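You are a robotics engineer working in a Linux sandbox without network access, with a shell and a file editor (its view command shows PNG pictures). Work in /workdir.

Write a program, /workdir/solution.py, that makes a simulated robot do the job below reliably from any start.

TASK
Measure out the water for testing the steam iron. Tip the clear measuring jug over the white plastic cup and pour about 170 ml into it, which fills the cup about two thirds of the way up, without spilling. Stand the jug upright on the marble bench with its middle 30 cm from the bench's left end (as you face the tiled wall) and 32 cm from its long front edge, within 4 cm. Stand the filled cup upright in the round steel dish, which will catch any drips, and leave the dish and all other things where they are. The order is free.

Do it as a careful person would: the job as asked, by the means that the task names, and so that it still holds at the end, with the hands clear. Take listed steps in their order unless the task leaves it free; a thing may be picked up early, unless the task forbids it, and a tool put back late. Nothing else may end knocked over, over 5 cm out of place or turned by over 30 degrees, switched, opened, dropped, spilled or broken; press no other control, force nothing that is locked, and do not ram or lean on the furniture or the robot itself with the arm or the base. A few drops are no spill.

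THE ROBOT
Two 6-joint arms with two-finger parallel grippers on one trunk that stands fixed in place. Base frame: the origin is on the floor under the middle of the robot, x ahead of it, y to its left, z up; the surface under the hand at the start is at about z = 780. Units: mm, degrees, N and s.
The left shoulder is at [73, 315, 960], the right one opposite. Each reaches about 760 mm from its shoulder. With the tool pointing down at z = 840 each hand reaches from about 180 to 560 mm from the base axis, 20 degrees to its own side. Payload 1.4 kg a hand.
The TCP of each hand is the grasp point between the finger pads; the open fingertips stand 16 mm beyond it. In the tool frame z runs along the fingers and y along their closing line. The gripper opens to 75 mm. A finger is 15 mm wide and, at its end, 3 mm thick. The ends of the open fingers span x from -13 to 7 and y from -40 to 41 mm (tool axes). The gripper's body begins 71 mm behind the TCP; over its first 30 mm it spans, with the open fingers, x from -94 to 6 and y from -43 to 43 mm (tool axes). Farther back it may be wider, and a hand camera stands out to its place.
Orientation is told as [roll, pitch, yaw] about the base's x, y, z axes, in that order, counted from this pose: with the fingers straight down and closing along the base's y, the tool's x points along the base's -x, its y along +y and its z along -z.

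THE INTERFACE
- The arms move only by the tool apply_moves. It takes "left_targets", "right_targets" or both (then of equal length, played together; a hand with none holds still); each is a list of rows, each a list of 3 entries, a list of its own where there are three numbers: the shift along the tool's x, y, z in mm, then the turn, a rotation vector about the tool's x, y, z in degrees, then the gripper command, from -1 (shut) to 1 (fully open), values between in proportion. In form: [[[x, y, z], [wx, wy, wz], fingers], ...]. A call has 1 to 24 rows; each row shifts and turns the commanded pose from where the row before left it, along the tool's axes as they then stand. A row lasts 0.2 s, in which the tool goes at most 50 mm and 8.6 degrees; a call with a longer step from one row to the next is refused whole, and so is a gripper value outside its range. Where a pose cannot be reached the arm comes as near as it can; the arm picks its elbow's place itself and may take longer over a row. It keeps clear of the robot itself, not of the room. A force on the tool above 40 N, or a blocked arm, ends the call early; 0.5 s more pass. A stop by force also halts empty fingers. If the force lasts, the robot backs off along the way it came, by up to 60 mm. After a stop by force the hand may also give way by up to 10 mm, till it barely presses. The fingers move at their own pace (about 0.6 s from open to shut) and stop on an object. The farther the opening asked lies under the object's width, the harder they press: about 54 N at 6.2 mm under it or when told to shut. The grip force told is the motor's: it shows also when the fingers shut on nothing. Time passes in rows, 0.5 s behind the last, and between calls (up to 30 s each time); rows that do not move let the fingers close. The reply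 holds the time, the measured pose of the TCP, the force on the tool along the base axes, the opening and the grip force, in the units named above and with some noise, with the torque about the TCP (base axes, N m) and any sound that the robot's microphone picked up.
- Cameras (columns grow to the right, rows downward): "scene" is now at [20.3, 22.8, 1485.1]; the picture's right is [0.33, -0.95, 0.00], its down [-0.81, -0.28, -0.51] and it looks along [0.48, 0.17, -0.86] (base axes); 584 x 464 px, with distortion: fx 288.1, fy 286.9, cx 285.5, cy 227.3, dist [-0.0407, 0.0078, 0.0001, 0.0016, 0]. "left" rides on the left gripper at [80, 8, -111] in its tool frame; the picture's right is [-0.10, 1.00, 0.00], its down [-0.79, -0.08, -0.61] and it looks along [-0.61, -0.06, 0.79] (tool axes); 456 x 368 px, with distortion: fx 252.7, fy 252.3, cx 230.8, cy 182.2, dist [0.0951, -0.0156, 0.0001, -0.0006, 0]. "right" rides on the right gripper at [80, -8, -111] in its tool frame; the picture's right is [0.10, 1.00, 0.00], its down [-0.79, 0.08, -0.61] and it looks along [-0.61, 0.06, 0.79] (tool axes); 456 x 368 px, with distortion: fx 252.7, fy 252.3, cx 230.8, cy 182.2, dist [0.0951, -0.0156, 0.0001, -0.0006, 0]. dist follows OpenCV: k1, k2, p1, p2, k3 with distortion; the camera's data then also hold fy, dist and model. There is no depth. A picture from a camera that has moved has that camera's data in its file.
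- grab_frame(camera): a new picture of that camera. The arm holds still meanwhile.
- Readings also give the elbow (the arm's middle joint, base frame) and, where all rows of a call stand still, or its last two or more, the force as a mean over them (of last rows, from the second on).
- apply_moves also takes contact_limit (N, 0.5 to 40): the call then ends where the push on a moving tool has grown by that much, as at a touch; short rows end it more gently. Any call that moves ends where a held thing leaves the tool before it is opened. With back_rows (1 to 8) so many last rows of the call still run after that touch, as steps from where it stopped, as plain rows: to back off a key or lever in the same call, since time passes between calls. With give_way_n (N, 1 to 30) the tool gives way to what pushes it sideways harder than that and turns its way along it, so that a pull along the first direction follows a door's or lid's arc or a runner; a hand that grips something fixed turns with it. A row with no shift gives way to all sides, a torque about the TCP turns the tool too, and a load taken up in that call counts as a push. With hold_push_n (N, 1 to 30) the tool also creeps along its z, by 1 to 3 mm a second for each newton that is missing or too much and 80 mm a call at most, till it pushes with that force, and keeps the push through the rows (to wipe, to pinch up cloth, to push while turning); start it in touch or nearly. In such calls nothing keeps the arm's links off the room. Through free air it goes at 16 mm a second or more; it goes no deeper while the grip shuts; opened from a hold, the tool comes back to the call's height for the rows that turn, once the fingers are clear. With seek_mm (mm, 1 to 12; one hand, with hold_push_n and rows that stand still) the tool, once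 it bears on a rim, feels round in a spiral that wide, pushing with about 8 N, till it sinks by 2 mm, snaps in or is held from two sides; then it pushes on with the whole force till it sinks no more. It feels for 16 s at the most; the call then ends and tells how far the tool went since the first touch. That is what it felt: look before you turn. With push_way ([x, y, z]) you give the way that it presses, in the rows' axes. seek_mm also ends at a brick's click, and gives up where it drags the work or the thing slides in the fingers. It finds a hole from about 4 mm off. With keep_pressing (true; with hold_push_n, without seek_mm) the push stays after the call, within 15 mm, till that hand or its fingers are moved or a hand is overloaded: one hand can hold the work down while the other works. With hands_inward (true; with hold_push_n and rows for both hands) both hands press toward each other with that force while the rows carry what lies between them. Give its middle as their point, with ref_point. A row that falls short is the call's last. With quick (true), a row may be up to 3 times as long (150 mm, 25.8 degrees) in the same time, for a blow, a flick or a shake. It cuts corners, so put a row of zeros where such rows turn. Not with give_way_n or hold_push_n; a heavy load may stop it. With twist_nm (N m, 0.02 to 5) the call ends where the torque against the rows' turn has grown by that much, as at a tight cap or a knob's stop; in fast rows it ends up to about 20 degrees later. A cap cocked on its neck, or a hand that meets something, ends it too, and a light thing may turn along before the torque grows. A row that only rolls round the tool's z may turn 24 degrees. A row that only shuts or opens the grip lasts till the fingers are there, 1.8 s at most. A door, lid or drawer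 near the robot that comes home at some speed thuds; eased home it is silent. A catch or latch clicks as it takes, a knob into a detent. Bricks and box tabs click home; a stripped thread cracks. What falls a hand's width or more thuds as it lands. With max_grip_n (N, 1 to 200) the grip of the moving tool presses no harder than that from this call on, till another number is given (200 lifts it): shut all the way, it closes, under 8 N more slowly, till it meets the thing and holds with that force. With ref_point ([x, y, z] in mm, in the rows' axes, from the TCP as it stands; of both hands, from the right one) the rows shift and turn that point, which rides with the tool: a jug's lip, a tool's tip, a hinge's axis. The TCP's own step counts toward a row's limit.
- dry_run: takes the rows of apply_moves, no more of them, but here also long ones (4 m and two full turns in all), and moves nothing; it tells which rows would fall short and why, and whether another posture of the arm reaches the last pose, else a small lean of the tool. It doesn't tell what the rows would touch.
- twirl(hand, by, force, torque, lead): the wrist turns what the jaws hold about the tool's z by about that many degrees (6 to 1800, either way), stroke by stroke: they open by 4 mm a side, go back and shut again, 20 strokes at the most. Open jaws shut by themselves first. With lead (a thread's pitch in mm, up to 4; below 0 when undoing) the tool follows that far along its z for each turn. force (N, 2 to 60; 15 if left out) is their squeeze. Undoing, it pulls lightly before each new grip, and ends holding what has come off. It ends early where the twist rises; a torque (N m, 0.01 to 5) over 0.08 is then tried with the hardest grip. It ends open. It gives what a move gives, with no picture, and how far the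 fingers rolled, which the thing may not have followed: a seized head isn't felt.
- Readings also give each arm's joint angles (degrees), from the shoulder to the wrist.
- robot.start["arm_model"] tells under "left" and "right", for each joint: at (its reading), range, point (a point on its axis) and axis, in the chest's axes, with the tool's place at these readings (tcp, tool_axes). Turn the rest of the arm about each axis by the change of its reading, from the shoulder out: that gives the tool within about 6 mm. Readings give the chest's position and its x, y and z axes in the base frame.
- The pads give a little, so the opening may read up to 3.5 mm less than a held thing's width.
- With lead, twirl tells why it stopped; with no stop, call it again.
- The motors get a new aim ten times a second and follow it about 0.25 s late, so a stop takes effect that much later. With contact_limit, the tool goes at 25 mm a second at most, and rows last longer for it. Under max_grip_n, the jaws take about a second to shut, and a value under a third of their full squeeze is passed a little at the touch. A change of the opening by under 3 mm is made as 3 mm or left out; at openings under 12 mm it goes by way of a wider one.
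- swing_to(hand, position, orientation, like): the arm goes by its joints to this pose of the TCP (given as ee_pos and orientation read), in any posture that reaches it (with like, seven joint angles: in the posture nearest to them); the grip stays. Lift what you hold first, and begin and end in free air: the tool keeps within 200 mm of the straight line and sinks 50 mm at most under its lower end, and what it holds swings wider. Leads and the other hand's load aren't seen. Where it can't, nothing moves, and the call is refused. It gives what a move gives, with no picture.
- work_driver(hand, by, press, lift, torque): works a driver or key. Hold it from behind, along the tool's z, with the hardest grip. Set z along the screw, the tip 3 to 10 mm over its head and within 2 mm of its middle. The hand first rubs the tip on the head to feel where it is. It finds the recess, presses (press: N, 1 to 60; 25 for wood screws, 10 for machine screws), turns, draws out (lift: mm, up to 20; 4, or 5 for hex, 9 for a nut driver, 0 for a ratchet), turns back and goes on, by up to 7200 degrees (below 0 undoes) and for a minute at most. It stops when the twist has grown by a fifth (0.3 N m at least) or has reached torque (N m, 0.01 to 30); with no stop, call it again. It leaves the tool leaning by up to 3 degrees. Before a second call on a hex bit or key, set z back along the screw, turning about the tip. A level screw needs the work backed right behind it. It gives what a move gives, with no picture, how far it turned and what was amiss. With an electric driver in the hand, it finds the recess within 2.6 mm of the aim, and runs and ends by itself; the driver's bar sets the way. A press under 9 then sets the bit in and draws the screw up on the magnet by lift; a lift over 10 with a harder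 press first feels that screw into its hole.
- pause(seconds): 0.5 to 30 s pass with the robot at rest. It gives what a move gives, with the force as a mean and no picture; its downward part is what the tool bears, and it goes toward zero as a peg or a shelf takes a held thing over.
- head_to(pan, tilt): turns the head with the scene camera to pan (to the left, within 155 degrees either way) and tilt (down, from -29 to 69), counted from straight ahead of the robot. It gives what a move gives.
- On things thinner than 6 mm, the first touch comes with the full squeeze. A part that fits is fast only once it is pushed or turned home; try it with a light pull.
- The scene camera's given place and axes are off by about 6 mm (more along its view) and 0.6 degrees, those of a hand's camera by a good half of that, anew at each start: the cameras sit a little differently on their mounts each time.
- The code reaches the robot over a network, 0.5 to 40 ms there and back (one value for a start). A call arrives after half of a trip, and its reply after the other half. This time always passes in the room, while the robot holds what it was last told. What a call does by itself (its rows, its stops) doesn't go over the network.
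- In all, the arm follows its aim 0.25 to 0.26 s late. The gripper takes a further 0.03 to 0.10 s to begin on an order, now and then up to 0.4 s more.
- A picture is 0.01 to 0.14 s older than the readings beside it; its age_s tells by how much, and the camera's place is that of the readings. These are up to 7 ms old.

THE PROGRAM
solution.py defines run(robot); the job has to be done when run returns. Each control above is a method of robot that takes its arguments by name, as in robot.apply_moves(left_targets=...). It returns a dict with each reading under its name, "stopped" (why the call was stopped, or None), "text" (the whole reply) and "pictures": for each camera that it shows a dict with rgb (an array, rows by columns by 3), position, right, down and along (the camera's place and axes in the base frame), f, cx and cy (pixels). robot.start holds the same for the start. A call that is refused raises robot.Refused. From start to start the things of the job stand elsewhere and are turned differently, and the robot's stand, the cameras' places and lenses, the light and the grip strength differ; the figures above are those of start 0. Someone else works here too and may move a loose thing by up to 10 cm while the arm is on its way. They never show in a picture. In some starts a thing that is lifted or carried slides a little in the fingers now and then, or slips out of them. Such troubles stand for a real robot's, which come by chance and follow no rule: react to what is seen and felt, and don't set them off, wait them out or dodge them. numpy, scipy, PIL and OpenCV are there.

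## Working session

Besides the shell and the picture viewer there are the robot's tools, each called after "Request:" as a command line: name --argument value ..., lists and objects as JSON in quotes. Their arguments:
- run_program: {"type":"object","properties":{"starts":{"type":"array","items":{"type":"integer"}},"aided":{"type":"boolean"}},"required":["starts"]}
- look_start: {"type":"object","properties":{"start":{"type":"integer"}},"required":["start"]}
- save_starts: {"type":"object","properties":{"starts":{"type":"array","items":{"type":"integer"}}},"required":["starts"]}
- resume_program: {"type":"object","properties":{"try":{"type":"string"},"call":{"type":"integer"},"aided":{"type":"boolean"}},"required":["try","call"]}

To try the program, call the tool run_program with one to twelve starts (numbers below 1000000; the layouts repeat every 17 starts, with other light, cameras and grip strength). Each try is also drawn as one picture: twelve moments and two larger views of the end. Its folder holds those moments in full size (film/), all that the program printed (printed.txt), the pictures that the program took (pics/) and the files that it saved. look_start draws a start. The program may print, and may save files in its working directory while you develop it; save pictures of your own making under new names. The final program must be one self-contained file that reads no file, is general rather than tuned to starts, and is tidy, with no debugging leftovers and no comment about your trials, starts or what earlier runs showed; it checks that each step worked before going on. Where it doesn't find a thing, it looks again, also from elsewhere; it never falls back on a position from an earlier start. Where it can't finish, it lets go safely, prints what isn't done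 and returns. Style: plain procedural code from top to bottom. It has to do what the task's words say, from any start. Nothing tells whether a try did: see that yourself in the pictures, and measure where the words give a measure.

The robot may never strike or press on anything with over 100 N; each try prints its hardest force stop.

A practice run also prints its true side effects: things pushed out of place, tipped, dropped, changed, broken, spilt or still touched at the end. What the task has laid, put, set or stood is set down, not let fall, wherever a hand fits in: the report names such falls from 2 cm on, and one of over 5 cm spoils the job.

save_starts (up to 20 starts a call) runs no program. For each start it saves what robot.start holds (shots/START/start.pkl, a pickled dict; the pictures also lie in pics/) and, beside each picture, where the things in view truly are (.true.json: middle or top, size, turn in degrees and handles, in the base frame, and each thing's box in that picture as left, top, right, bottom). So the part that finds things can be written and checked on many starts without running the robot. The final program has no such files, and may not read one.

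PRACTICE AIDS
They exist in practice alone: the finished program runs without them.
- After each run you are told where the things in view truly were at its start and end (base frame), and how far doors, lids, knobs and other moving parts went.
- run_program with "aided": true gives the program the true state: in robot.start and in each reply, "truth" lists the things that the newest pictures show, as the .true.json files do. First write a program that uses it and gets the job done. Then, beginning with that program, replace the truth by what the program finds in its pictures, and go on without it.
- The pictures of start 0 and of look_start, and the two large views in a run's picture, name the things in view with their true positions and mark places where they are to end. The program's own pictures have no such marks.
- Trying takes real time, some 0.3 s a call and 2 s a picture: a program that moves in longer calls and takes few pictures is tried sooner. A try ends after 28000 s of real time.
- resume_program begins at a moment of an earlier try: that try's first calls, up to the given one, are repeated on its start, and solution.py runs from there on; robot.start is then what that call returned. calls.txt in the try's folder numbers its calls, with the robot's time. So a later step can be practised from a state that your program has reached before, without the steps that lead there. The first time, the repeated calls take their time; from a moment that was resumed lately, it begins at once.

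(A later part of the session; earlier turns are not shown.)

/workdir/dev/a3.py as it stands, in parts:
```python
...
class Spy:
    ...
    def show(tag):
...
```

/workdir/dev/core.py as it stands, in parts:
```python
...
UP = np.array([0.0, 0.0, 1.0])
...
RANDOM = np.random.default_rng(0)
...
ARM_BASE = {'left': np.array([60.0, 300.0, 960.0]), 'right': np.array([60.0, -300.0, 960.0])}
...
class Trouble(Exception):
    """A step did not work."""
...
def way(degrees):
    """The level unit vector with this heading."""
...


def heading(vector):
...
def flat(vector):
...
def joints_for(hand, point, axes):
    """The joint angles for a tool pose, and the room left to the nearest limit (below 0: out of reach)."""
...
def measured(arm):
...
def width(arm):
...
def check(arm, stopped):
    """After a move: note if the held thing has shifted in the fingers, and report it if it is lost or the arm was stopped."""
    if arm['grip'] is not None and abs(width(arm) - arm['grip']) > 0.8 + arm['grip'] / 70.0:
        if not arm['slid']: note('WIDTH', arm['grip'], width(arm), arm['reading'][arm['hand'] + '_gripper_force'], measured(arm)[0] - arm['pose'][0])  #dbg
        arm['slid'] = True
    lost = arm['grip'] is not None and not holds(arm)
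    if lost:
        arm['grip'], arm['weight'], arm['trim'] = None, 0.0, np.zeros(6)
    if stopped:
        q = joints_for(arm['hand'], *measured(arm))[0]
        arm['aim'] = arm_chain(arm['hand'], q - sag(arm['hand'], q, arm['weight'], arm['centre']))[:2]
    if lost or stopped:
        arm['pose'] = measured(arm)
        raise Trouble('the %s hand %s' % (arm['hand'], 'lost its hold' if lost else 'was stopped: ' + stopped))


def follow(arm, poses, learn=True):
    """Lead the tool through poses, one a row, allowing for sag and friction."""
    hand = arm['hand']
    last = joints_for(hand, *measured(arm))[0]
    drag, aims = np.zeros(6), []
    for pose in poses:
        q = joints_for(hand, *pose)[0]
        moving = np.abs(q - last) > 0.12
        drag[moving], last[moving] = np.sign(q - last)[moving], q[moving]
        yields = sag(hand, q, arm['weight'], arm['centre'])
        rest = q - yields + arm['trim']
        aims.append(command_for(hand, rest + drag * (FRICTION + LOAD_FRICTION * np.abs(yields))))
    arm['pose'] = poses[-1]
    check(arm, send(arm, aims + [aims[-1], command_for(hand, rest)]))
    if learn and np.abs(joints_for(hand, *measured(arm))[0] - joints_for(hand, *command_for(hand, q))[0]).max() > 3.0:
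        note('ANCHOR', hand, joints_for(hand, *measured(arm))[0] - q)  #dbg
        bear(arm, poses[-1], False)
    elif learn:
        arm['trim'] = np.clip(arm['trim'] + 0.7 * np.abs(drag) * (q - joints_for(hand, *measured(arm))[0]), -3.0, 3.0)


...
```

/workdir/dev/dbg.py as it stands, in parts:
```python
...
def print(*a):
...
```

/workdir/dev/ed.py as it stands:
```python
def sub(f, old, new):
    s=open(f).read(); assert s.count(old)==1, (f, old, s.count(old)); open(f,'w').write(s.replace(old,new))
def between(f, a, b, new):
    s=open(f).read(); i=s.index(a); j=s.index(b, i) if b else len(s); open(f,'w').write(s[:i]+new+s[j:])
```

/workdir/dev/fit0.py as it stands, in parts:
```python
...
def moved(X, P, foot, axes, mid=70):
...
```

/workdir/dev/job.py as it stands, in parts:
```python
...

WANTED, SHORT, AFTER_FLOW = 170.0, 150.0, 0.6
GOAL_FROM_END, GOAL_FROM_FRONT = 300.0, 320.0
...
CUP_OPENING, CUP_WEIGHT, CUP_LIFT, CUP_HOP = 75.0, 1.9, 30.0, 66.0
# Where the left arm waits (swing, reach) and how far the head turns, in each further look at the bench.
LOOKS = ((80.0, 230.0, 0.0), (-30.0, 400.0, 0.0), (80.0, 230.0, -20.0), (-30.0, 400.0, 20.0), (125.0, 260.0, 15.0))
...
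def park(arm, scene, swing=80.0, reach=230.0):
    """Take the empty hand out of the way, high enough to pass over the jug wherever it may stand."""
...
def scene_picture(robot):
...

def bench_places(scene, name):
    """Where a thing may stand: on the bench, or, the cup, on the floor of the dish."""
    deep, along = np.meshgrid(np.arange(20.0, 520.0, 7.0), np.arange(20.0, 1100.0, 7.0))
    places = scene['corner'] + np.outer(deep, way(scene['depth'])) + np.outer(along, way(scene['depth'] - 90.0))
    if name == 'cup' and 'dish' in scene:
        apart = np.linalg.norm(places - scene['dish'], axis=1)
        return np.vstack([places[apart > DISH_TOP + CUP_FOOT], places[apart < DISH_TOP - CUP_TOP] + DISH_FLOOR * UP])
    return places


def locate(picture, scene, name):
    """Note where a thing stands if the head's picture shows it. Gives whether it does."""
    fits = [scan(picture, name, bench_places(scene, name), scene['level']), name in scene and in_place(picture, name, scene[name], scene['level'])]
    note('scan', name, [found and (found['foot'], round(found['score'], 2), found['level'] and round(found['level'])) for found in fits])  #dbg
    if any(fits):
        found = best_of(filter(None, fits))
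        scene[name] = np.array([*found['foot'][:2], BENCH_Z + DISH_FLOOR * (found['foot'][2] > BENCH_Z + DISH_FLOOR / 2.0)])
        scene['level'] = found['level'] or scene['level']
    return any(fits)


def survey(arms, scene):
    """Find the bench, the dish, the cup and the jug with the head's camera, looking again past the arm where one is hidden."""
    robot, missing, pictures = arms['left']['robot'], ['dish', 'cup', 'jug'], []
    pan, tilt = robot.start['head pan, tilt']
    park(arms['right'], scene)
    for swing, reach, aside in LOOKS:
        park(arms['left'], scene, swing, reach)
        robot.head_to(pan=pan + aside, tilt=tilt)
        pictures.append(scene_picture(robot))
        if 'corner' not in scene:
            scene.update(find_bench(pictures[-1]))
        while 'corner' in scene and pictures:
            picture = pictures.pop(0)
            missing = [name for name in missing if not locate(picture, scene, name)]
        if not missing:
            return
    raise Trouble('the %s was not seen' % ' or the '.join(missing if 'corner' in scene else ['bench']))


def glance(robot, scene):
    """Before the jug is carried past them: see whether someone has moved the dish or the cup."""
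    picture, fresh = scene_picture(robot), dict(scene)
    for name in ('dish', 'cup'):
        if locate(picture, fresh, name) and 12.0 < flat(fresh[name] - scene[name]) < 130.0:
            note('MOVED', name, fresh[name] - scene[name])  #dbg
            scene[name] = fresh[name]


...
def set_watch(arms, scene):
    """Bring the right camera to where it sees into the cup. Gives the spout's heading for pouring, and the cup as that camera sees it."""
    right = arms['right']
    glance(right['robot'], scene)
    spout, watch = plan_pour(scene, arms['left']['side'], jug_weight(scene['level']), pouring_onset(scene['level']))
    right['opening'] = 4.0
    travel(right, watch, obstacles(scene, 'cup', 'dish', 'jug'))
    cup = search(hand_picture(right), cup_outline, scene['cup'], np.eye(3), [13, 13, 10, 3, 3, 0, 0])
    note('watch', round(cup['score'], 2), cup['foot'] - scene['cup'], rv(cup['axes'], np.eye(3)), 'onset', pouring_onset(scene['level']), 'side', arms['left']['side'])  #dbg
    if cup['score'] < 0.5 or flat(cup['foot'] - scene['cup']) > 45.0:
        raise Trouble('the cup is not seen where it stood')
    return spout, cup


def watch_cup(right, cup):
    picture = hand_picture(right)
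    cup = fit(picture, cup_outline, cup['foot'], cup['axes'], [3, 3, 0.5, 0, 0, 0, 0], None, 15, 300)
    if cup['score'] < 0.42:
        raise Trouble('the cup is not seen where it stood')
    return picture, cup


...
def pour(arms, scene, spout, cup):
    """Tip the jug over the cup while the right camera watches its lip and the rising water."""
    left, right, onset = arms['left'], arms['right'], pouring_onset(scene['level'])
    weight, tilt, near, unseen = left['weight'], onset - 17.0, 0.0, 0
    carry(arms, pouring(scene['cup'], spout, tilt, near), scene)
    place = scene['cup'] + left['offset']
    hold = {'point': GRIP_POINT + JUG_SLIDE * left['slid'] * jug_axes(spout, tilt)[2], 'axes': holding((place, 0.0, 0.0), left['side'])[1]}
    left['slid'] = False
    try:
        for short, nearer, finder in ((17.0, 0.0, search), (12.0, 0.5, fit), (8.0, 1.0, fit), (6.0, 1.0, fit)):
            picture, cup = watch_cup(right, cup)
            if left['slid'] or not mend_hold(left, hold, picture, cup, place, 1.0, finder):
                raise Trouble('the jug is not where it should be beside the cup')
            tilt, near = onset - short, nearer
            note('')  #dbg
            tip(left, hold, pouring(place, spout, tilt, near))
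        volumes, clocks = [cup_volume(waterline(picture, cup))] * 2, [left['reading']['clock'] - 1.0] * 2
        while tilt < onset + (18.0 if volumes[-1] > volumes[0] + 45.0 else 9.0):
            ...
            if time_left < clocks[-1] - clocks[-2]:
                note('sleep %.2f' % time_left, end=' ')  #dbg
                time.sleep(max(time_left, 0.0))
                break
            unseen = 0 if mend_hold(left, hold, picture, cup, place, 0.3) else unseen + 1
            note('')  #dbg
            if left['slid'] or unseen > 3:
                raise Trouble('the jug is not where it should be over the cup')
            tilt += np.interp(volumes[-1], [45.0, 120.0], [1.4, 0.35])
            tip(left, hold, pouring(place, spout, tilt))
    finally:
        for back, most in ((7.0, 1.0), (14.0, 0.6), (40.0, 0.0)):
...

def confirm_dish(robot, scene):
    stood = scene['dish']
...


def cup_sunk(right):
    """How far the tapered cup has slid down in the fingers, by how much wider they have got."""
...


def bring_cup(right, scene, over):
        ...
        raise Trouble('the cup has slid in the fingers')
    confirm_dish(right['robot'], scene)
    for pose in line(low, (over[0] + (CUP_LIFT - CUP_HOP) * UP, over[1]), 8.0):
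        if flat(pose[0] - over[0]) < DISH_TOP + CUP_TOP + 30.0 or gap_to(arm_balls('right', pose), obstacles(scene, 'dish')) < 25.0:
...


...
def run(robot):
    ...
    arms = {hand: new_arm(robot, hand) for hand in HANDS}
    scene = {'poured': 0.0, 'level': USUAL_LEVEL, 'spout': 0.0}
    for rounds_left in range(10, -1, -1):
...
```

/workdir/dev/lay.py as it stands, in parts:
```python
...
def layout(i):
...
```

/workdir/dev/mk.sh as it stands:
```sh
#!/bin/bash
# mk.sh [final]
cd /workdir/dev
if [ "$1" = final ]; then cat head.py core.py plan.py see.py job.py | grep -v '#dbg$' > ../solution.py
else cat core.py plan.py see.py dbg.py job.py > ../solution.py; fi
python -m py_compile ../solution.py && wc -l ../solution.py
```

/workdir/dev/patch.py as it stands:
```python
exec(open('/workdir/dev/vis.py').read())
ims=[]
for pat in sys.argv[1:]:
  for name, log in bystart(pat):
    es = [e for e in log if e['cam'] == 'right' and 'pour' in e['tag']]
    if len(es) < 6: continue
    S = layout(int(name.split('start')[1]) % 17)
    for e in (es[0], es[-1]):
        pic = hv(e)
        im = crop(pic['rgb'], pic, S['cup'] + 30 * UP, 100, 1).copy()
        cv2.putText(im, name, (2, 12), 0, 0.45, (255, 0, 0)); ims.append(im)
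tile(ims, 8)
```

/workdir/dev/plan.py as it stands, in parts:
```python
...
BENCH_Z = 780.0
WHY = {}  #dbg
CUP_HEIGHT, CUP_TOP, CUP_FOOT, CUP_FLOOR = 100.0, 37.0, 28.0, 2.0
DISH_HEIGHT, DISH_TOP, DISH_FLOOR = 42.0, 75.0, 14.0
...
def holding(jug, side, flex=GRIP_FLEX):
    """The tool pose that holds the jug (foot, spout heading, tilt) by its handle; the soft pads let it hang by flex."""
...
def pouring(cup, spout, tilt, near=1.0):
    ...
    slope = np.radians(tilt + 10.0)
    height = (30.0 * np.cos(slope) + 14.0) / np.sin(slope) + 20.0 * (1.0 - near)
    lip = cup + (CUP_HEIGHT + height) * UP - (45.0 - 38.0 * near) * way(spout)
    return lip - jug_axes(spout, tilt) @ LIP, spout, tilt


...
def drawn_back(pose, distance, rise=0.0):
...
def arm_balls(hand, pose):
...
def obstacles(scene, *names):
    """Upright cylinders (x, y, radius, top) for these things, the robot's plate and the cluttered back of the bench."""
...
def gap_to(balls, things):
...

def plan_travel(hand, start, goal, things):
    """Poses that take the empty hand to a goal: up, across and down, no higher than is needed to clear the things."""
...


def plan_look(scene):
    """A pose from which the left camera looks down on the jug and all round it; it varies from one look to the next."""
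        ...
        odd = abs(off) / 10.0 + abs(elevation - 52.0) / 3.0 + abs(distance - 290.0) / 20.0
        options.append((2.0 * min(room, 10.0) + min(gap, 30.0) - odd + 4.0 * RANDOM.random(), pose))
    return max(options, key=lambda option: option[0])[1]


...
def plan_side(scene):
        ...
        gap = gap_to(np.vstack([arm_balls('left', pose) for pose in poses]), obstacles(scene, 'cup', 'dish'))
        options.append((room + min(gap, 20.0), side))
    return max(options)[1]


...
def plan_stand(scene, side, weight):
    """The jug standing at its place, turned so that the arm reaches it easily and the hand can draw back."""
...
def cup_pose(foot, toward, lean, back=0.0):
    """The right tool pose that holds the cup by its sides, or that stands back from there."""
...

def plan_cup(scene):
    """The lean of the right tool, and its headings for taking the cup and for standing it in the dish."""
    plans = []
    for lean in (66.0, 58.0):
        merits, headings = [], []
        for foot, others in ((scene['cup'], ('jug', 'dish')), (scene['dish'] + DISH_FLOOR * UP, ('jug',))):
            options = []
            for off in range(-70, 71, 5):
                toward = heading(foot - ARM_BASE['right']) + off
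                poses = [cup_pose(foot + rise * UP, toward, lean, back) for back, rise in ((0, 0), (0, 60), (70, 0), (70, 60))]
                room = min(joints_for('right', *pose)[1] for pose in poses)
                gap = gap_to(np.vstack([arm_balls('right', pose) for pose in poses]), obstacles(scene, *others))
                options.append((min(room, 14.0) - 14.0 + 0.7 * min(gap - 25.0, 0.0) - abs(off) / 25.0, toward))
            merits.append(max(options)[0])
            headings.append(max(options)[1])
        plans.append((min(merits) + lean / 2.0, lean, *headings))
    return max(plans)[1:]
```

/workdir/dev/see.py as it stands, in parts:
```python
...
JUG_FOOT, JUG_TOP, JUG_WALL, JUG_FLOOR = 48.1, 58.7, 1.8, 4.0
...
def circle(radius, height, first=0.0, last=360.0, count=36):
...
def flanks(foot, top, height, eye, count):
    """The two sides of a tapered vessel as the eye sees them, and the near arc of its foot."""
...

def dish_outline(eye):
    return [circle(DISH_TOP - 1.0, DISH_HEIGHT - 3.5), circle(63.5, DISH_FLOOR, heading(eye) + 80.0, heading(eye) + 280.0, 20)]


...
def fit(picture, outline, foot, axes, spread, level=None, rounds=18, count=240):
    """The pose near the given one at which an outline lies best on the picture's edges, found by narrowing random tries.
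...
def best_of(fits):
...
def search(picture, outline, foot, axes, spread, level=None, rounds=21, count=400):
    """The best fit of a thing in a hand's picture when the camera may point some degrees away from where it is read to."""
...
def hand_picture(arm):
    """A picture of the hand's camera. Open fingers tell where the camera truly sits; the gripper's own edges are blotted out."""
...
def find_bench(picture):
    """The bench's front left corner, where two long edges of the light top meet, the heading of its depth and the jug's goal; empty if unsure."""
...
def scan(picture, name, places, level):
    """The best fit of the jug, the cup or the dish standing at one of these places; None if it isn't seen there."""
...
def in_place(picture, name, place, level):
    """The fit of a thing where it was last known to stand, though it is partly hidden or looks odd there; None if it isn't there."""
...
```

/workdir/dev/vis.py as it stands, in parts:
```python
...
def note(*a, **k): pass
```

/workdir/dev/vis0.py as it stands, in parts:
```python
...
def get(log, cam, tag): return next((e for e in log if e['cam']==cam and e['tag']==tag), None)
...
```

```bash
cd /workdir/dev; for f in core plan see job; do cp $f.py old/${f}_ctx7a.py; done; cat lay.py; python - <<'E'
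from ed import *
# core
sub('core.py', """    if arm['grip'] is not None and abs(width(arm) - arm['grip']) > 0.8 + arm['grip'] / 70.0:
        if not arm['slid']: note('WIDTH', arm['grip'], width(arm), arm['reading'][arm['hand'] + '_gripper_force'], measured(arm)[0] - arm['pose'][0])  #dbg
        arm['slid'] = True
""", """    if arm['grip'] is not None and abs(width(arm) - arm['grip']) > 0.8 + arm['grip'] / 70.0 and not arm['slid']:
        note('WIDTH', arm['grip'], width(arm), arm['reading'][arm['hand'] + '_gripper_force'], measured(arm)[0] - arm['pose'][0])  #dbg
        arm['slid'], arm['reading'] = True, arm['robot'].pause(seconds=0.6)
        note('  then', width(arm), arm['reading'][arm['hand'] + '_gripper_force'], measured(arm)[0] - arm['pose'][0])  #dbg
""")
sub('core.py', '''"""After a move: note if the held thing has shifted in the fingers, and report it if it is lost or the arm was stopped."""''',
 '''"""After a move: hold still if the held thing has shifted in the fingers, and report it if it is lost or the arm was stopped."""''')
sub('core.py', ".max() > 3.0:", ".max() > 5.0:")
# plan
sub('plan.py', "CUP_FLOOR = 100.0, 37.0, 28.0, 2.0", "CUP_FLOOR = 100.0, 37.0, 28.0, 5.4")
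sub('plan.py', "height = (30.0 * np.cos(slope) + 14.0)", "height = (34.0 * np.cos(slope) + 14.0)")
sub('plan.py', "(45.0 - 38.0 * near)", "(45.0 - 42.0 * near)")
# see
sub('see.py', """def dish_outline(eye):""", '''def near_cup_outline(eye):
    """From close above, both edges of the cup's rim show."""
    return [circle(radius, CUP_HEIGHT - 0.5, count=30) for radius in (34.5, 38.0)] + flanks(CUP_FOOT, CUP_TOP - 0.5, CUP_HEIGHT - 3.0, eye, 10)


def dish_outline(eye):''')
# job
sub('job.py', "170.0, 150.0, 0.6", "170.0, 150.0, 0.35")
sub('job.py', "cup = search(hand_picture(right), cup_outline, scene['cup']", "cup = search(hand_picture(right), near_cup_outline, scene['cup']")
sub('job.py', "if cup['score'] < 0.5 or flat", "if cup['score'] < 0.43 or flat")
sub('job.py', "cup = fit(picture, cup_outline, cup['foot'], cup['axes'], [3, 3, 0.5", "cup = fit(picture, near_cup_outline, cup['foot'], cup['axes'], [3, 3, 0.5")
sub('job.py', "if cup['score'] < 0.42:", "if cup['score'] < 0.36:")
sub('job.py', "((17.0, 0.0, search), (12.0, 0.5, fit), (8.0, 1.0, fit), (6.0, 1.0, fit))", "((17.0, 0.0, search), (14.0, 0.5, fit), (11.5, 0.9, fit), (8.5, 1.0, fit), (6.0, 1.0, fit))")
sub('job.py', "np.interp(volumes[-1], [45.0, 120.0], [1.4, 0.35])", "np.interp(volumes[-1], [40.0, 110.0], [1.4, 0.35])")
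between('job.py', "def bench_places", "def glance", '''def bench_places(scene, name):
    """Where a thing may stand: on the bench, clear of the things that are easier to find, or, the cup, on the floor of the dish."""
    deep, along = np.meshgrid(np.arange(20.0, 520.0, 7.0), np.arange(20.0, 1100.0, 7.0))
    places = scene['corner'] + np.outer(deep, way(scene['depth'])) + np.outer(along, way(scene['depth'] - 90.0))
    apart = {other: np.linalg.norm(places - scene.get(other, np.inf), axis=1) for other in ('dish', 'cup')}
    if name == 'cup':
        return np.vstack([places[apart['dish'] > DISH_TOP + CUP_FOOT], places[apart['dish'] < DISH_TOP - CUP_TOP] + DISH_FLOOR * UP])
    if name == 'jug':
        return places[(apart['dish'] > DISH_TOP + JUG_FOOT - 10.0) & (apart['cup'] > CUP_TOP + JUG_FOOT - 10.0)]
    return places


def locate(picture, scene, name, to_beat=0.0):
    """Note where a thing stands if the head's picture shows it. Gives how well it does: from 1 on, there is no doubt."""
    fits = [scan(picture, name, bench_places(scene, name), scene['level']), name in scene and in_place(picture, name, scene[name], scene['level'])]
    note('scan', name, [found and (found['foot'], round(found['score'], 2), found['level'] and round(found['level'])) for found in fits])  #dbg
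    if not any(fits):
        return to_beat
    found = best_of(filter(None, fits))
    if found['score'] / SURE[name] > to_beat:
        scene[name] = np.array([*found['foot'][:2], BENCH_Z + DISH_FLOOR * (found['foot'][2] > BENCH_Z + DISH_FLOOR / 2.0)])
        scene['level'] = np.clip(found['level'] or scene['level'], 20.0, 105.0)
    return max(found['score'] / SURE[name], to_beat)


def survey(arms, scene):
    """Find the bench, the dish, the cup and the jug with the head's camera, looking again past the arm where one is hidden."""
    robot, seen, pictures = arms['left']['robot'], {'dish': 0.0, 'cup': 0.0, 'jug': 0.0}, []
    pan, tilt = robot.start['head pan, tilt']
    park(arms['right'], scene)
    for swing, reach, aside in LOOKS:
        park(arms['left'], scene, swing, reach)
        robot.head_to(pan=pan + aside, tilt=tilt)
        pictures.append(scene_picture(robot))
        if 'corner' not in scene:
            scene.update(find_bench(pictures[-1]))
        while 'corner' in scene and pictures:
            picture = pictures.pop(0)
            seen = {name: well if well >= 1.0 else locate(picture, scene, name, well) for name, well in seen.items()}
        if min(seen.values()) >= 1.0:
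            break
    if not min(seen.values()):
        raise Trouble('the %s was not seen' % (min(seen, key=seen.get) if 'corner' in scene else 'bench'))


''')
sub('job.py', "# Where the left arm waits", "# The fit from which a thing is seen without doubt in the head's picture.\nSURE = {'dish': 0.3, 'cup': 0.42, 'jug': 0.43}\n# Where the left arm waits")
between('job.py', "def confirm_dish", "def cup_sunk", '''def dish_shows(robot, scene):
    """Whether the head's camera sees the dish past the arm; it must not have been moved."""
    fresh = dict(scene)
    shows = locate(scene_picture(robot), fresh, 'dish') > 0.0
    if flat(fresh['dish'] - scene['dish']) > 12.0:
        raise Trouble('the dish has been moved')
    return shows


''')
sub('job.py', """    confirm_dish(right['robot'], scene)
    for pose""", """    dish_shows(right['robot'], scene)
    for pose""")
sub('job.py', """    confirm_dish(right['robot'], scene)
""", """    if not dish_shows(right['robot'], scene) and not scene['dish doubted']:
        scene['dish doubted'] = True
        raise Trouble('the dish is not seen under the cup')
""")
sub('job.py', "'spout': 0.0}", "'spout': 0.0, 'dish doubted': False}")
E
cat > marg.py <<'E'
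exec(open('/workdir/dev/vis.py').read())
for i in range(17):
    S = layout(i)
    o=[]
    for side in (1, -1):
        pose = holding((S['jug'], S['spout'], 0.0), side, 0.0)
        poses = [pose, drawn_back(pose, 60.0)]
        room = min(joints_for('left', *pose)[1] for pose in poses)
        gap = gap_to(np.vstack([arm_balls('left', pose) for pose in poses]), obstacles(S, 'cup', 'dish'))
        o.append((room + min(gap, 20.0), round(room), round(gap), side))
    pose = plan_look(S)
    lean, take, put = plan_cup(S)
    S2 = dict(S); st = plan_stand(S, max(o)[3], 5.5); S2['jug'], S2['spout'] = st[:2]
    lean, take, put = plan_cup(S2); c=[]
    for foot, toward, others in ((S['cup'], take, ('jug','dish')), (S['dish'] + 14*UP, put, ('jug',))):
        poses = [cup_pose(foot + rise * UP, toward, lean, back) for back, rise in ((0, 0), (0, 60), (70, 0), (70, 60))]
        c.append((round(min(joints_for('right', *pose)[1] for pose in poses)), round(gap_to(np.vstack([arm_balls('right', pose) for pose in poses]), obstacles(S2, *others)))))
    print(i, 'jug', S['jug'][:2].round(), 'cup', S['cup'][:2].round(), 'dish', S['dish'][:2].round(), 'goal', S['goal'][:2].round(), 'side', max(o)[1:], 'look', round(joints_for('left', *pose)[1]), round(gap_to(arm_balls('left', pose), obstacles(S, 'cup', 'dish', 'jug'))), 'cup', lean, c)
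E
python marg.py
```

```text
for f in ('core','plan'): exec(open('/workdir/dev/%s.py'%f).read())
np.set_printoptions(precision=1, suppress=True, linewidth=200)
LAY=[(513,380,-144,418,80,484,-141),(568,210,-138,414,42,514,-225),(471,197,102,566,-99,762,-167),(465,337,-130,479,64,439,-106),(542,297,-71,526,62,412,-232),(535,290,-82,482,39,393,-173),(473,254,49,383,-127,412,-332),(514,200,-80,469,2,442,-240),(527,253,99,451,-69,444,-238),(574,79,118,578,-133,744,-231),(453,272,-94,415,98,364,-211),(422,161,-162,415,-47,509,-297),(512,399,133,427,83,434,-165),(127,587,131,277,202,456,149),(532,253,37,430,71,406,-160),(428,267,118,473,-24,430,-216),(600,232,-157,582,80,465,-233)]
TOPS=[(760,160),(810,110),(778,226),(710,160),(710,160),(710,110),(710,10),(710,110),(810,10),(778,226),(660,160),(760,60),(760,160),None,(760,160),(710,160),(760,160)]
def layout(i):
    l=LAY[i]; d=45. if i in(2,9,13) else 0.
    corner=np.array([-191,587,780.]) if i==13 else np.array([*TOPS[i],780.])-430*way(d)-390*way(d-90)
    return dict(corner=corner,depth=d,goal=corner+320*way(d)+300*way(d-90),cup=np.array([l[3],l[4],780.]),dish=np.array([l[5],l[6],780.]),jug=np.array([l[0],l[1],780.])-12.5*way(l[2]),spout=wrap(l[2]+180.))
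0 jug [523. 387.] cup [418.  80.] dish [ 484. -141.] goal [650. 250.] side (18, 195, 1) look 23 73 cup 66.0 [(33, 82), (17, 86)]
1 jug [577. 218.] cup [414.  42.] dish [ 514. -225.] goal [700. 200.] side (34, 70, 1) look 14 73 cup 66.0 [(26, 70), (19, 100)]
2 jug [474. 185.] cup [566. -99.] dish [ 762. -167.] goal [637. 212.] side (8, 58, -1) look 27 73 cup 66.0 [(38, 116), (10, 199)]
3 jug [473. 347.] cup [479.  64.] dish [ 439. -106.] goal [600. 250.] side (17, 93, 1) look 27 73 cup 66.0 [(43, 29), (14, 85)]
4 jug [538. 309.] cup [526.  62.] dish [ 412. -232.] goal [600. 250.] side (43, 49, 1) look 22 73 cup 66.0 [(44, 81), (18, 103)]
5 jug [533. 302.] cup [482.  39.] dish [ 393. -173.] goal [600. 200.] side (32, 72, 1) look 24 73 cup 66.0 [(38, 35), (18, 106)]
6 jug [465. 245.] cup [ 383. -127.] dish [ 412. -332.] goal [600. 100.] side (29, 187, -1) look 27 73 cup 66.0 [(18, 30), (17, 87)]
7 jug [512. 212.] cup [469.   2.] dish [ 442. -240.] goal [600. 200.] side (42, 19, 1) look 25 73 cup 66.0 [(30, 73), (17, 99)]
8 jug [529. 241.] cup [451. -69.] dish [ 444. -238.] goal [700. 100.] side (19, 96, -1) look 24 73 cup 66.0 [(17, 34), (18, 101)]
9 jug [580.  68.] cup [ 578. -133.] dish [ 744. -231.] goal [637. 212.] side (28, 170, -1) look 26 101 cup 66.0 [(38, 101), (23, 213)]
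10 jug [454. 284.] cup [415.  98.] dish [ 364. -211.] goal [550. 250.] side (8, 10, 1) look 34 41 cup 66.0 [(36, 83), (18, 87)]
11 jug [434. 165.] cup [415. -47.] dish [ 509. -297.] goal [650. 150.] side (20, 111, 1) look 28 73 cup 66.0 [(14, 66), (16, 93)]
12 jug [521. 390.] cup [427.  83.] dish [ 434. -165.] goal [650. 250.] side (19, 97, -1) look 24 73 cup 66.0 [(35, 72), (15, 93)]
13 jug [135. 578.] cup [277. 202.] dish [456. 149.] goal [247. 601.] side (20, 22, -1) look 24 73 cup 66.0 [(38, 26), (48, 125)]
14 jug [522. 245.] cup [430.  71.] dish [ 406. -160.] goal [650. 250.] side (23, 208, -1) look 25 73 cup 66.0 [(34, 51), (15, 96)]
15 jug [434. 256.] cup [473. -24.] dish [ 430. -216.] goal [600. 250.] side (-1, 45, -1) look 27 73 cup 66.0 [(27, 35), (16, 97)]
16 jug [612. 237.] cup [582.  80.] dish [ 465. -233.] goal [650. 250.] side (20, 76, 1) look 29 65 cup 66.0 [(45, 94), (14, 87)]
```

```bash
cd /workdir/dev; python - <<'E'
from ed import *
sub('plan.py', '''def plan_travel(''', '''def best_plan(options, failing):
    """The plan with the most merit among options (merit, room, gap, plan) that the arm can reach without touching anything."""
    options = [option for option in options if option[1] > -6.0 and option[2] > -10.0]
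    if not options:
        raise Trouble(failing)
    return max(options, key=lambda option: option[0])[3]


def plan_travel(''')
sub('plan.py', """        options.append((2.0 * min(room, 10.0) + min(gap, 30.0) - odd + 4.0 * RANDOM.random(), pose))
    return max(options, key=lambda option: option[0])[1]
""", """        options.append((2.0 * min(room, 10.0) + min(gap, 30.0) - odd + 4.0 * RANDOM.random(), room, gap - 20.0, pose))
    return best_plan(options, 'the jug stands where the hand cannot look at it')
""")
sub('plan.py', """        options.append((room + min(gap, 20.0), side))
    return max(options)[1]
""", """        options.append((room + min(gap, 20.0), room, gap, side))
    return best_plan(options, 'the handle of the jug is out of reach')
""")
between('plan.py', "def plan_cup(scene)", None, '''def plan_cup(scene):
    """The lean of the right tool, and its headings for taking the cup and for standing it in the dish."""
    plans = []
    for lean in (66.0, 58.0):
        ends = []
        for foot, others in ((scene['cup'], ('jug', 'dish')), (scene['dish'] + DISH_FLOOR * UP, ('jug',))):
            options = []
            for off in range(-70, 71, 5):
                toward = heading(foot - ARM_BASE['right']) + off
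                poses = [cup_pose(foot + rise * UP, toward, lean, back) for back, rise in ((0, 0), (0, 60), (70, 0), (70, 60))]
                room = min(joints_for('right', *pose)[1] for pose in poses)
                gap = gap_to(np.vstack([arm_balls('right', pose) for pose in poses]), obstacles(scene, *others))
                options.append((min(room, 14.0) - 14.0 + 0.7 * min(gap - 25.0, 0.0) - abs(off) / 25.0, room, gap, toward))
            ends.append(max(options))
        merit, room, gap, _ = np.min(ends, axis=0)
        plans.append((merit + lean / 2.0, room, gap, (lean, ends[0][3], ends[1][3])))
    return best_plan(plans, 'the cup or the dish is out of reach')
''')
E
./mk.sh
```

```text
1248 ../solution.py
```

Request:
run_program --starts '[13,15,16,0,2,3,4,5]' --aided true

```text
start 13: the program ran to its end; ended at 264 s after 172 calls; force stops 0; side effects: none; picture: runs/056_start13/film.png
truly, at the start (base frame, mm): measuring jug middle [127.0, 587.0, 852.0], turned 131.0 degrees; plastic cup middle [277.0, 202.0, 830.0], turned -39.0 degrees; screw dish top [456.0, 149.0, 794.0], turned -81.0 degrees; steel parts dish middle [456.0, 149.0, 801.0], turned -81.0 degrees
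truly, at the end (base frame, mm): measuring jug middle [234.0, 608.0, 852.0], turned 115.0 degrees; plastic cup middle [452.0, 148.0, 844.0], turned -57.0 degrees; steel parts dish middle [456.0, 149.0, 801.0], turned -81.0 degrees
truly, parts that move: large fibre router front antenna turns from 4 (shut) to 95 (open) degrees: 4.4 at the start, 4.4 to 4.4 on the way, 4.4 at the end; bit case lid turns from 0 (shut) to 165 (open) degrees: -0 at the start, -0 to -0 on the way, -0 at the end

start 15: the program ran to its end; ended at 233 s after 164 calls; force stops 0; side effects: none; picture: runs/056_start15/film.png
truly, at the start (base frame, mm): measuring jug middle [428.0, 267.0, 852.0], turned 118.0 degrees; plastic cup middle [473.0, -24.0, 830.0], turned 48.0 degrees; marble bench top top [710.0, 160.0, 780.0], turned -90.0 degrees; screw dish top [430.0, -216.0, 794.0], turned -20.0 degrees; steel parts dish middle [430.0, -216.0, 801.0], turned -20.0 degrees; iron heel cover middle [842.0, -393.0, 813.0], turned -112.0 degrees
truly, at the end (base frame, mm): measuring jug middle [601.0, 251.0, 852.0], turned 37.0 degrees; plastic cup middle [432.0, -217.0, 844.0], turned 59.0 degrees; marble bench top top [710.0, 160.0, 780.0], turned -90.0 degrees
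truly, parts that move: large fibre router front antenna turns from 4 (shut) to 95 (open) degrees: 4.4 at the start, 4.4 to 4.4 on the way, 4.4 at the end; bit case lid turns from 0 (shut) to 165 (open) degrees: -0 at the start, -0 to -0 on the way, -0 at the end
A step did not work: the cup has slid in the fingers

start 16: the program ran to its end; ended at 347 s after 204 calls; force stops 0; side effects: none; picture: runs/056_start16/film.png
truly, at the start (base frame, mm): measuring jug middle [600.0, 232.0, 852.0], turned -157.0 degrees; plastic cup middle [582.0, 80.0, 830.0], turned 141.0 degrees; marble bench top top [760.0, 160.0, 780.0], turned -90.0 degrees; screw dish top [465.0, -233.0, 794.0], turned -99.0 degrees; steel parts dish middle [465.0, -233.0, 801.0], turned -99.0 degrees
truly, at the end (base frame, mm): measuring jug middle [657.0, 243.0, 852.0], turned -149.0 degrees; plastic cup middle [475.0, -230.0, 844.0], turned 133.0 degrees; marble bench top top [760.0, 160.0, 780.0], turned -90.0 degrees; screw dish top [465.0, -233.0, 794.0], turned -99.0 degrees
truly, parts that move: large fibre router front antenna turns from 4 (shut) to 95 (open) degrees: 4.4 at the start, 4.4 to 4.4 on the way, 4.4 at the end; bit case lid turns from 0 (shut) to 165 (open) degrees: -0 at the start, -0 to -0 on the way, -0 at the end
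A step did not work: the jug has slid in the fingers
A step did not work: the dish is not seen under the cup

start 0: the program ran to its end; ended at 191 s after 137 calls; force stops 0; side effects: none; picture: runs/056_start0/film.png
truly, at the start (base frame, mm): measuring jug middle [513.0, 380.0, 852.0], turned -144.0 degrees; plastic cup middle [418.0, 80.0, 830.0], turned -14.0 degrees; marble bench top top [760.0, 160.0, 780.0], turned -90.0 degrees; screw dish top [484.0, -141.0, 794.0], turned 176.0 degrees; steel parts dish middle [484.0, -141.0, 801.0], turned 176.0 degrees
truly, at the end (base frame, mm): measuring jug middle [651.0, 255.0, 852.0], turned -55.0 degrees; plastic cup middle [485.0, -143.0, 844.0], turned -37.0 degrees; marble bench top top [760.0, 160.0, 780.0], turned -90.0 degrees
truly, parts that move: large fibre router front antenna turns from 4 (shut) to 95 (open) degrees: 4.4 at the start, 4.4 to 4.4 on the way, 4.4 at the end

start 2: the program ran to its end; ended at 255 s after 168 calls; force stops 0; side effects: none; picture: runs/056_start2/film.png
truly, at the start (base frame, mm): measuring jug middle [471.0, 197.0, 852.0], turned 102.0 degrees; plastic cup middle [566.0, -99.0, 830.0], turned 93.0 degrees; marble bench top top [778.0, 226.0, 780.0], turned -45.0 degrees; screw dish top [762.0, -167.0, 794.0], turned -18.0 degrees; steel parts dish middle [762.0, -167.0, 801.0], turned -18.0 degrees
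truly, at the end (base frame, mm): measuring jug middle [646.0, 223.0, 852.0], turned 44.0 degrees; plastic cup middle [760.0, -168.0, 844.0], turned 80.0 degrees; marble bench top top [778.0, 226.0, 780.0], turned -45.0 degrees; screw dish top [762.0, -167.0, 794.0], turned -18.0 degrees
truly, parts that move: large fibre router front antenna turns from 4 (shut) to 95 (open) degrees: 4.4 at the start, 4.4 to 4.4 on the way, 4.4 at the end
A step did not work: the jug has slid in the fingers

start 3: the program ran to its end; ended at 189 s after 134 calls; force stops 0; side effects: none; picture: runs/056_start3/film.png
truly, at the start (base frame, mm): measuring jug middle [465.0, 337.0, 852.0], turned -130.0 degrees; plastic cup middle [479.0, 64.0, 830.0], turned 81.0 degrees; marble bench top top [710.0, 160.0, 780.0], turned -90.0 degrees; screw dish top [439.0, -106.0, 794.0], turned 5.0 degrees; steel parts dish middle [439.0, -106.0, 801.0], turned 5.0 degrees; iron heel cover middle [842.0, -393.0, 813.0], turned -112.0 degrees
truly, at the end (base frame, mm): measuring jug middle [599.0, 249.0, 852.0], turned -157.0 degrees; plastic cup middle [440.0, -109.0, 844.0], turned 105.0 degrees; marble bench top top [710.0, 160.0, 780.0], turned -90.0 degrees
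truly, parts that move: large fibre router front antenna turns from 4 (shut) to 95 (open) degrees: 4.4 at the start, 4.4 to 4.4 on the way, 4.4 at the end

start 4: the program ran to its end; ended at 192 s after 134 calls; force stops 0; side effects: none; picture: runs/056_start4/film.png
truly, at the start (base frame, mm): measuring jug middle [542.0, 297.0, 852.0], turned -71.0 degrees; plastic cup middle [526.0, 62.0, 830.0], turned -68.0 degrees; marble bench top top [710.0, 160.0, 780.0], turned -90.0 degrees; screw dish top [412.0, -232.0, 794.0], turned -121.0 degrees; steel parts dish middle [412.0, -232.0, 801.0], turned -121.0 degrees; iron heel cover middle [842.0, -393.0, 813.0], turned -112.0 degrees
truly, at the end (base frame, mm): measuring jug middle [581.0, 244.0, 852.0], turned -155.0 degrees; plastic cup middle [410.0, -240.0, 844.0], turned -60.0 degrees; marble bench top top [710.0, 160.0, 780.0], turned -90.0 degrees; screw dish top [412.0, -232.0, 794.0], turned -121.0 degrees
truly, parts that move: large fibre router front antenna turns from 4 (shut) to 95 (open) degrees: 4.4 at the start, 4.4 to 4.4 on the way, 4.4 at the end; bit case lid turns from 0 (shut) to 165 (open) degrees: -0 at the start, -0 to -0 on the way, -0 at the end

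start 5: the program ran to its end; ended at 188 s after 133 calls; force stops 0; side effects: none; picture: runs/056_start5/film.png
truly, at the start (base frame, mm): measuring jug middle [535.0, 290.0, 852.0], turned -82.0 degrees; plastic cup middle [482.0, 39.0, 830.0], turned 11.0 degrees; marble bench top top [710.0, 110.0, 780.0], turned -90.0 degrees; screw dish top [393.0, -173.0, 794.0], turned -89.0 degrees; steel parts dish middle [393.0, -173.0, 801.0], turned -89.0 degrees
truly, at the end (base frame, mm): measuring jug middle [604.0, 197.0, 852.0], turned -158.0 degrees; plastic cup middle [389.0, -167.0, 844.0], turned 36.0 degrees; marble bench top top [710.0, 110.0, 780.0], turned -90.0 degrees
truly, parts that move: large fibre router front antenna turns from 4 (shut) to 95 (open) degrees: 4.4 at the start, 4.4 to 4.4 on the way, 4.4 at the end
```

```bash
cd /workdir/dev; cat > sm.sh <<'E'
#!/bin/bash
# sm.sh RUN
for r in $(ls -d /workdir/runs/$1_start* | sort -t t -k4 -n); do echo "$(basename $r): $(grep -o 'POURED vol [0-9]*' $r/dbg.txt | cut -d' ' -f3 | xargs) | close $(grep -oE 'close [0-9.]+ [0-9.]+' $r/dbg.txt | cut -d' ' -f3 | xargs) | over $(grep -oE 'over [0-9.]+' $r/dbg.txt | cut -d' ' -f2 | xargs) | watch $(grep -oE 'watch [0-9.]+' $r/dbg.txt | cut -d' ' -f2 | xargs) | jugfit $(grep -oE ' jug [0-9.]+' $r/dbg.txt | cut -d' ' -f3 | sort -n | head -1) cupfit $(grep -oE ' cup 0[0-9.]+' $r/dbg.txt | cut -d' ' -f3 | sort -n | head -1)"; grep -oE "(WIDTH|  then|ANCHOR|MOVED|STOP|A step|Not done).*" $r/dbg.txt | cut -c1-140 | sed 's/^/     /'; done
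E
chmod +x sm.sh; ./sm.sh 056; python patch.py '056*'
```

```text
056_start0: 175 | close 0.58 0.47 0.7 0.73 0.68 | over 0.58 | watch 0.68 | jugfit 0.47 cupfit 0.59
056_start13: 167 | close 0.51 0.53 0.58 0.64 0.56 | over 0.54 | watch 0.57 | jugfit 0.35 cupfit 0.48
056_start15: 175 | close 0.58 0.58 0.63 0.66 0.6 0.64 0.66 0.6 | over 0.6 | watch 0.6 | jugfit 0.37 cupfit 0.49
     WIDTH 70.10 72.60 14.90 [-1.3 -2.2 -4.9]
       then 72.60 15.10 [-1.6 -1.8 -5. ]
     A step did not work: the cup has slid in the fingers
056_start16: 172 | close 0.49 0.4 0.5 0.4 0.68 0.7 0.7 0.7 0.66 0.63 | over 0.53 0.53 | watch 0.65 0.64 | jugfit 0.35 cupfit 0.58
     WIDTH 9.80 17.00 38.80 [15.8  0.8 30.3]
       then 9.40 57.60 [ 7.   2.2 18.7]
     A step did not work: the jug has slid in the fingers
     A step did not work: the dish is not seen under the cup
     WIDTH 68.60 71.60 9.50 [-0.7  0.2 -1.4]
       then 71.60 9.90 [-0.4 -0.9 -1.1]
056_start2: 175 | close 0.56 0.55 0.55 0.52 0.74 0.76 0.67 | over 0.65 0.64 | watch 0.75 0.74 | jugfit 0.45 cupfit 0.68
     WIDTH 9.70 23.20 2.90 [ 2.8 -1.9  1.6]
       then 9.80 53.90 [ 4.3 -1.6  4.2]
     A step did not work: the jug has slid in the fingers
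056_start3: 170 | close 0.53 0.35 0.69 0.6 0.7 | over 0.55 | watch 0.66 | jugfit 0.40 cupfit 0.53
056_start4: 174 | close 0.48 0.48 0.71 0.69 0.68 | over 0.53 | watch 0.65 | jugfit 0.35 cupfit 0.57
056_start5: 175 | close 0.56 0.49 0.68 0.7 0.69 | over 0.59 | watch 0.68 | jugfit 0.40 cupfit 0.60
```

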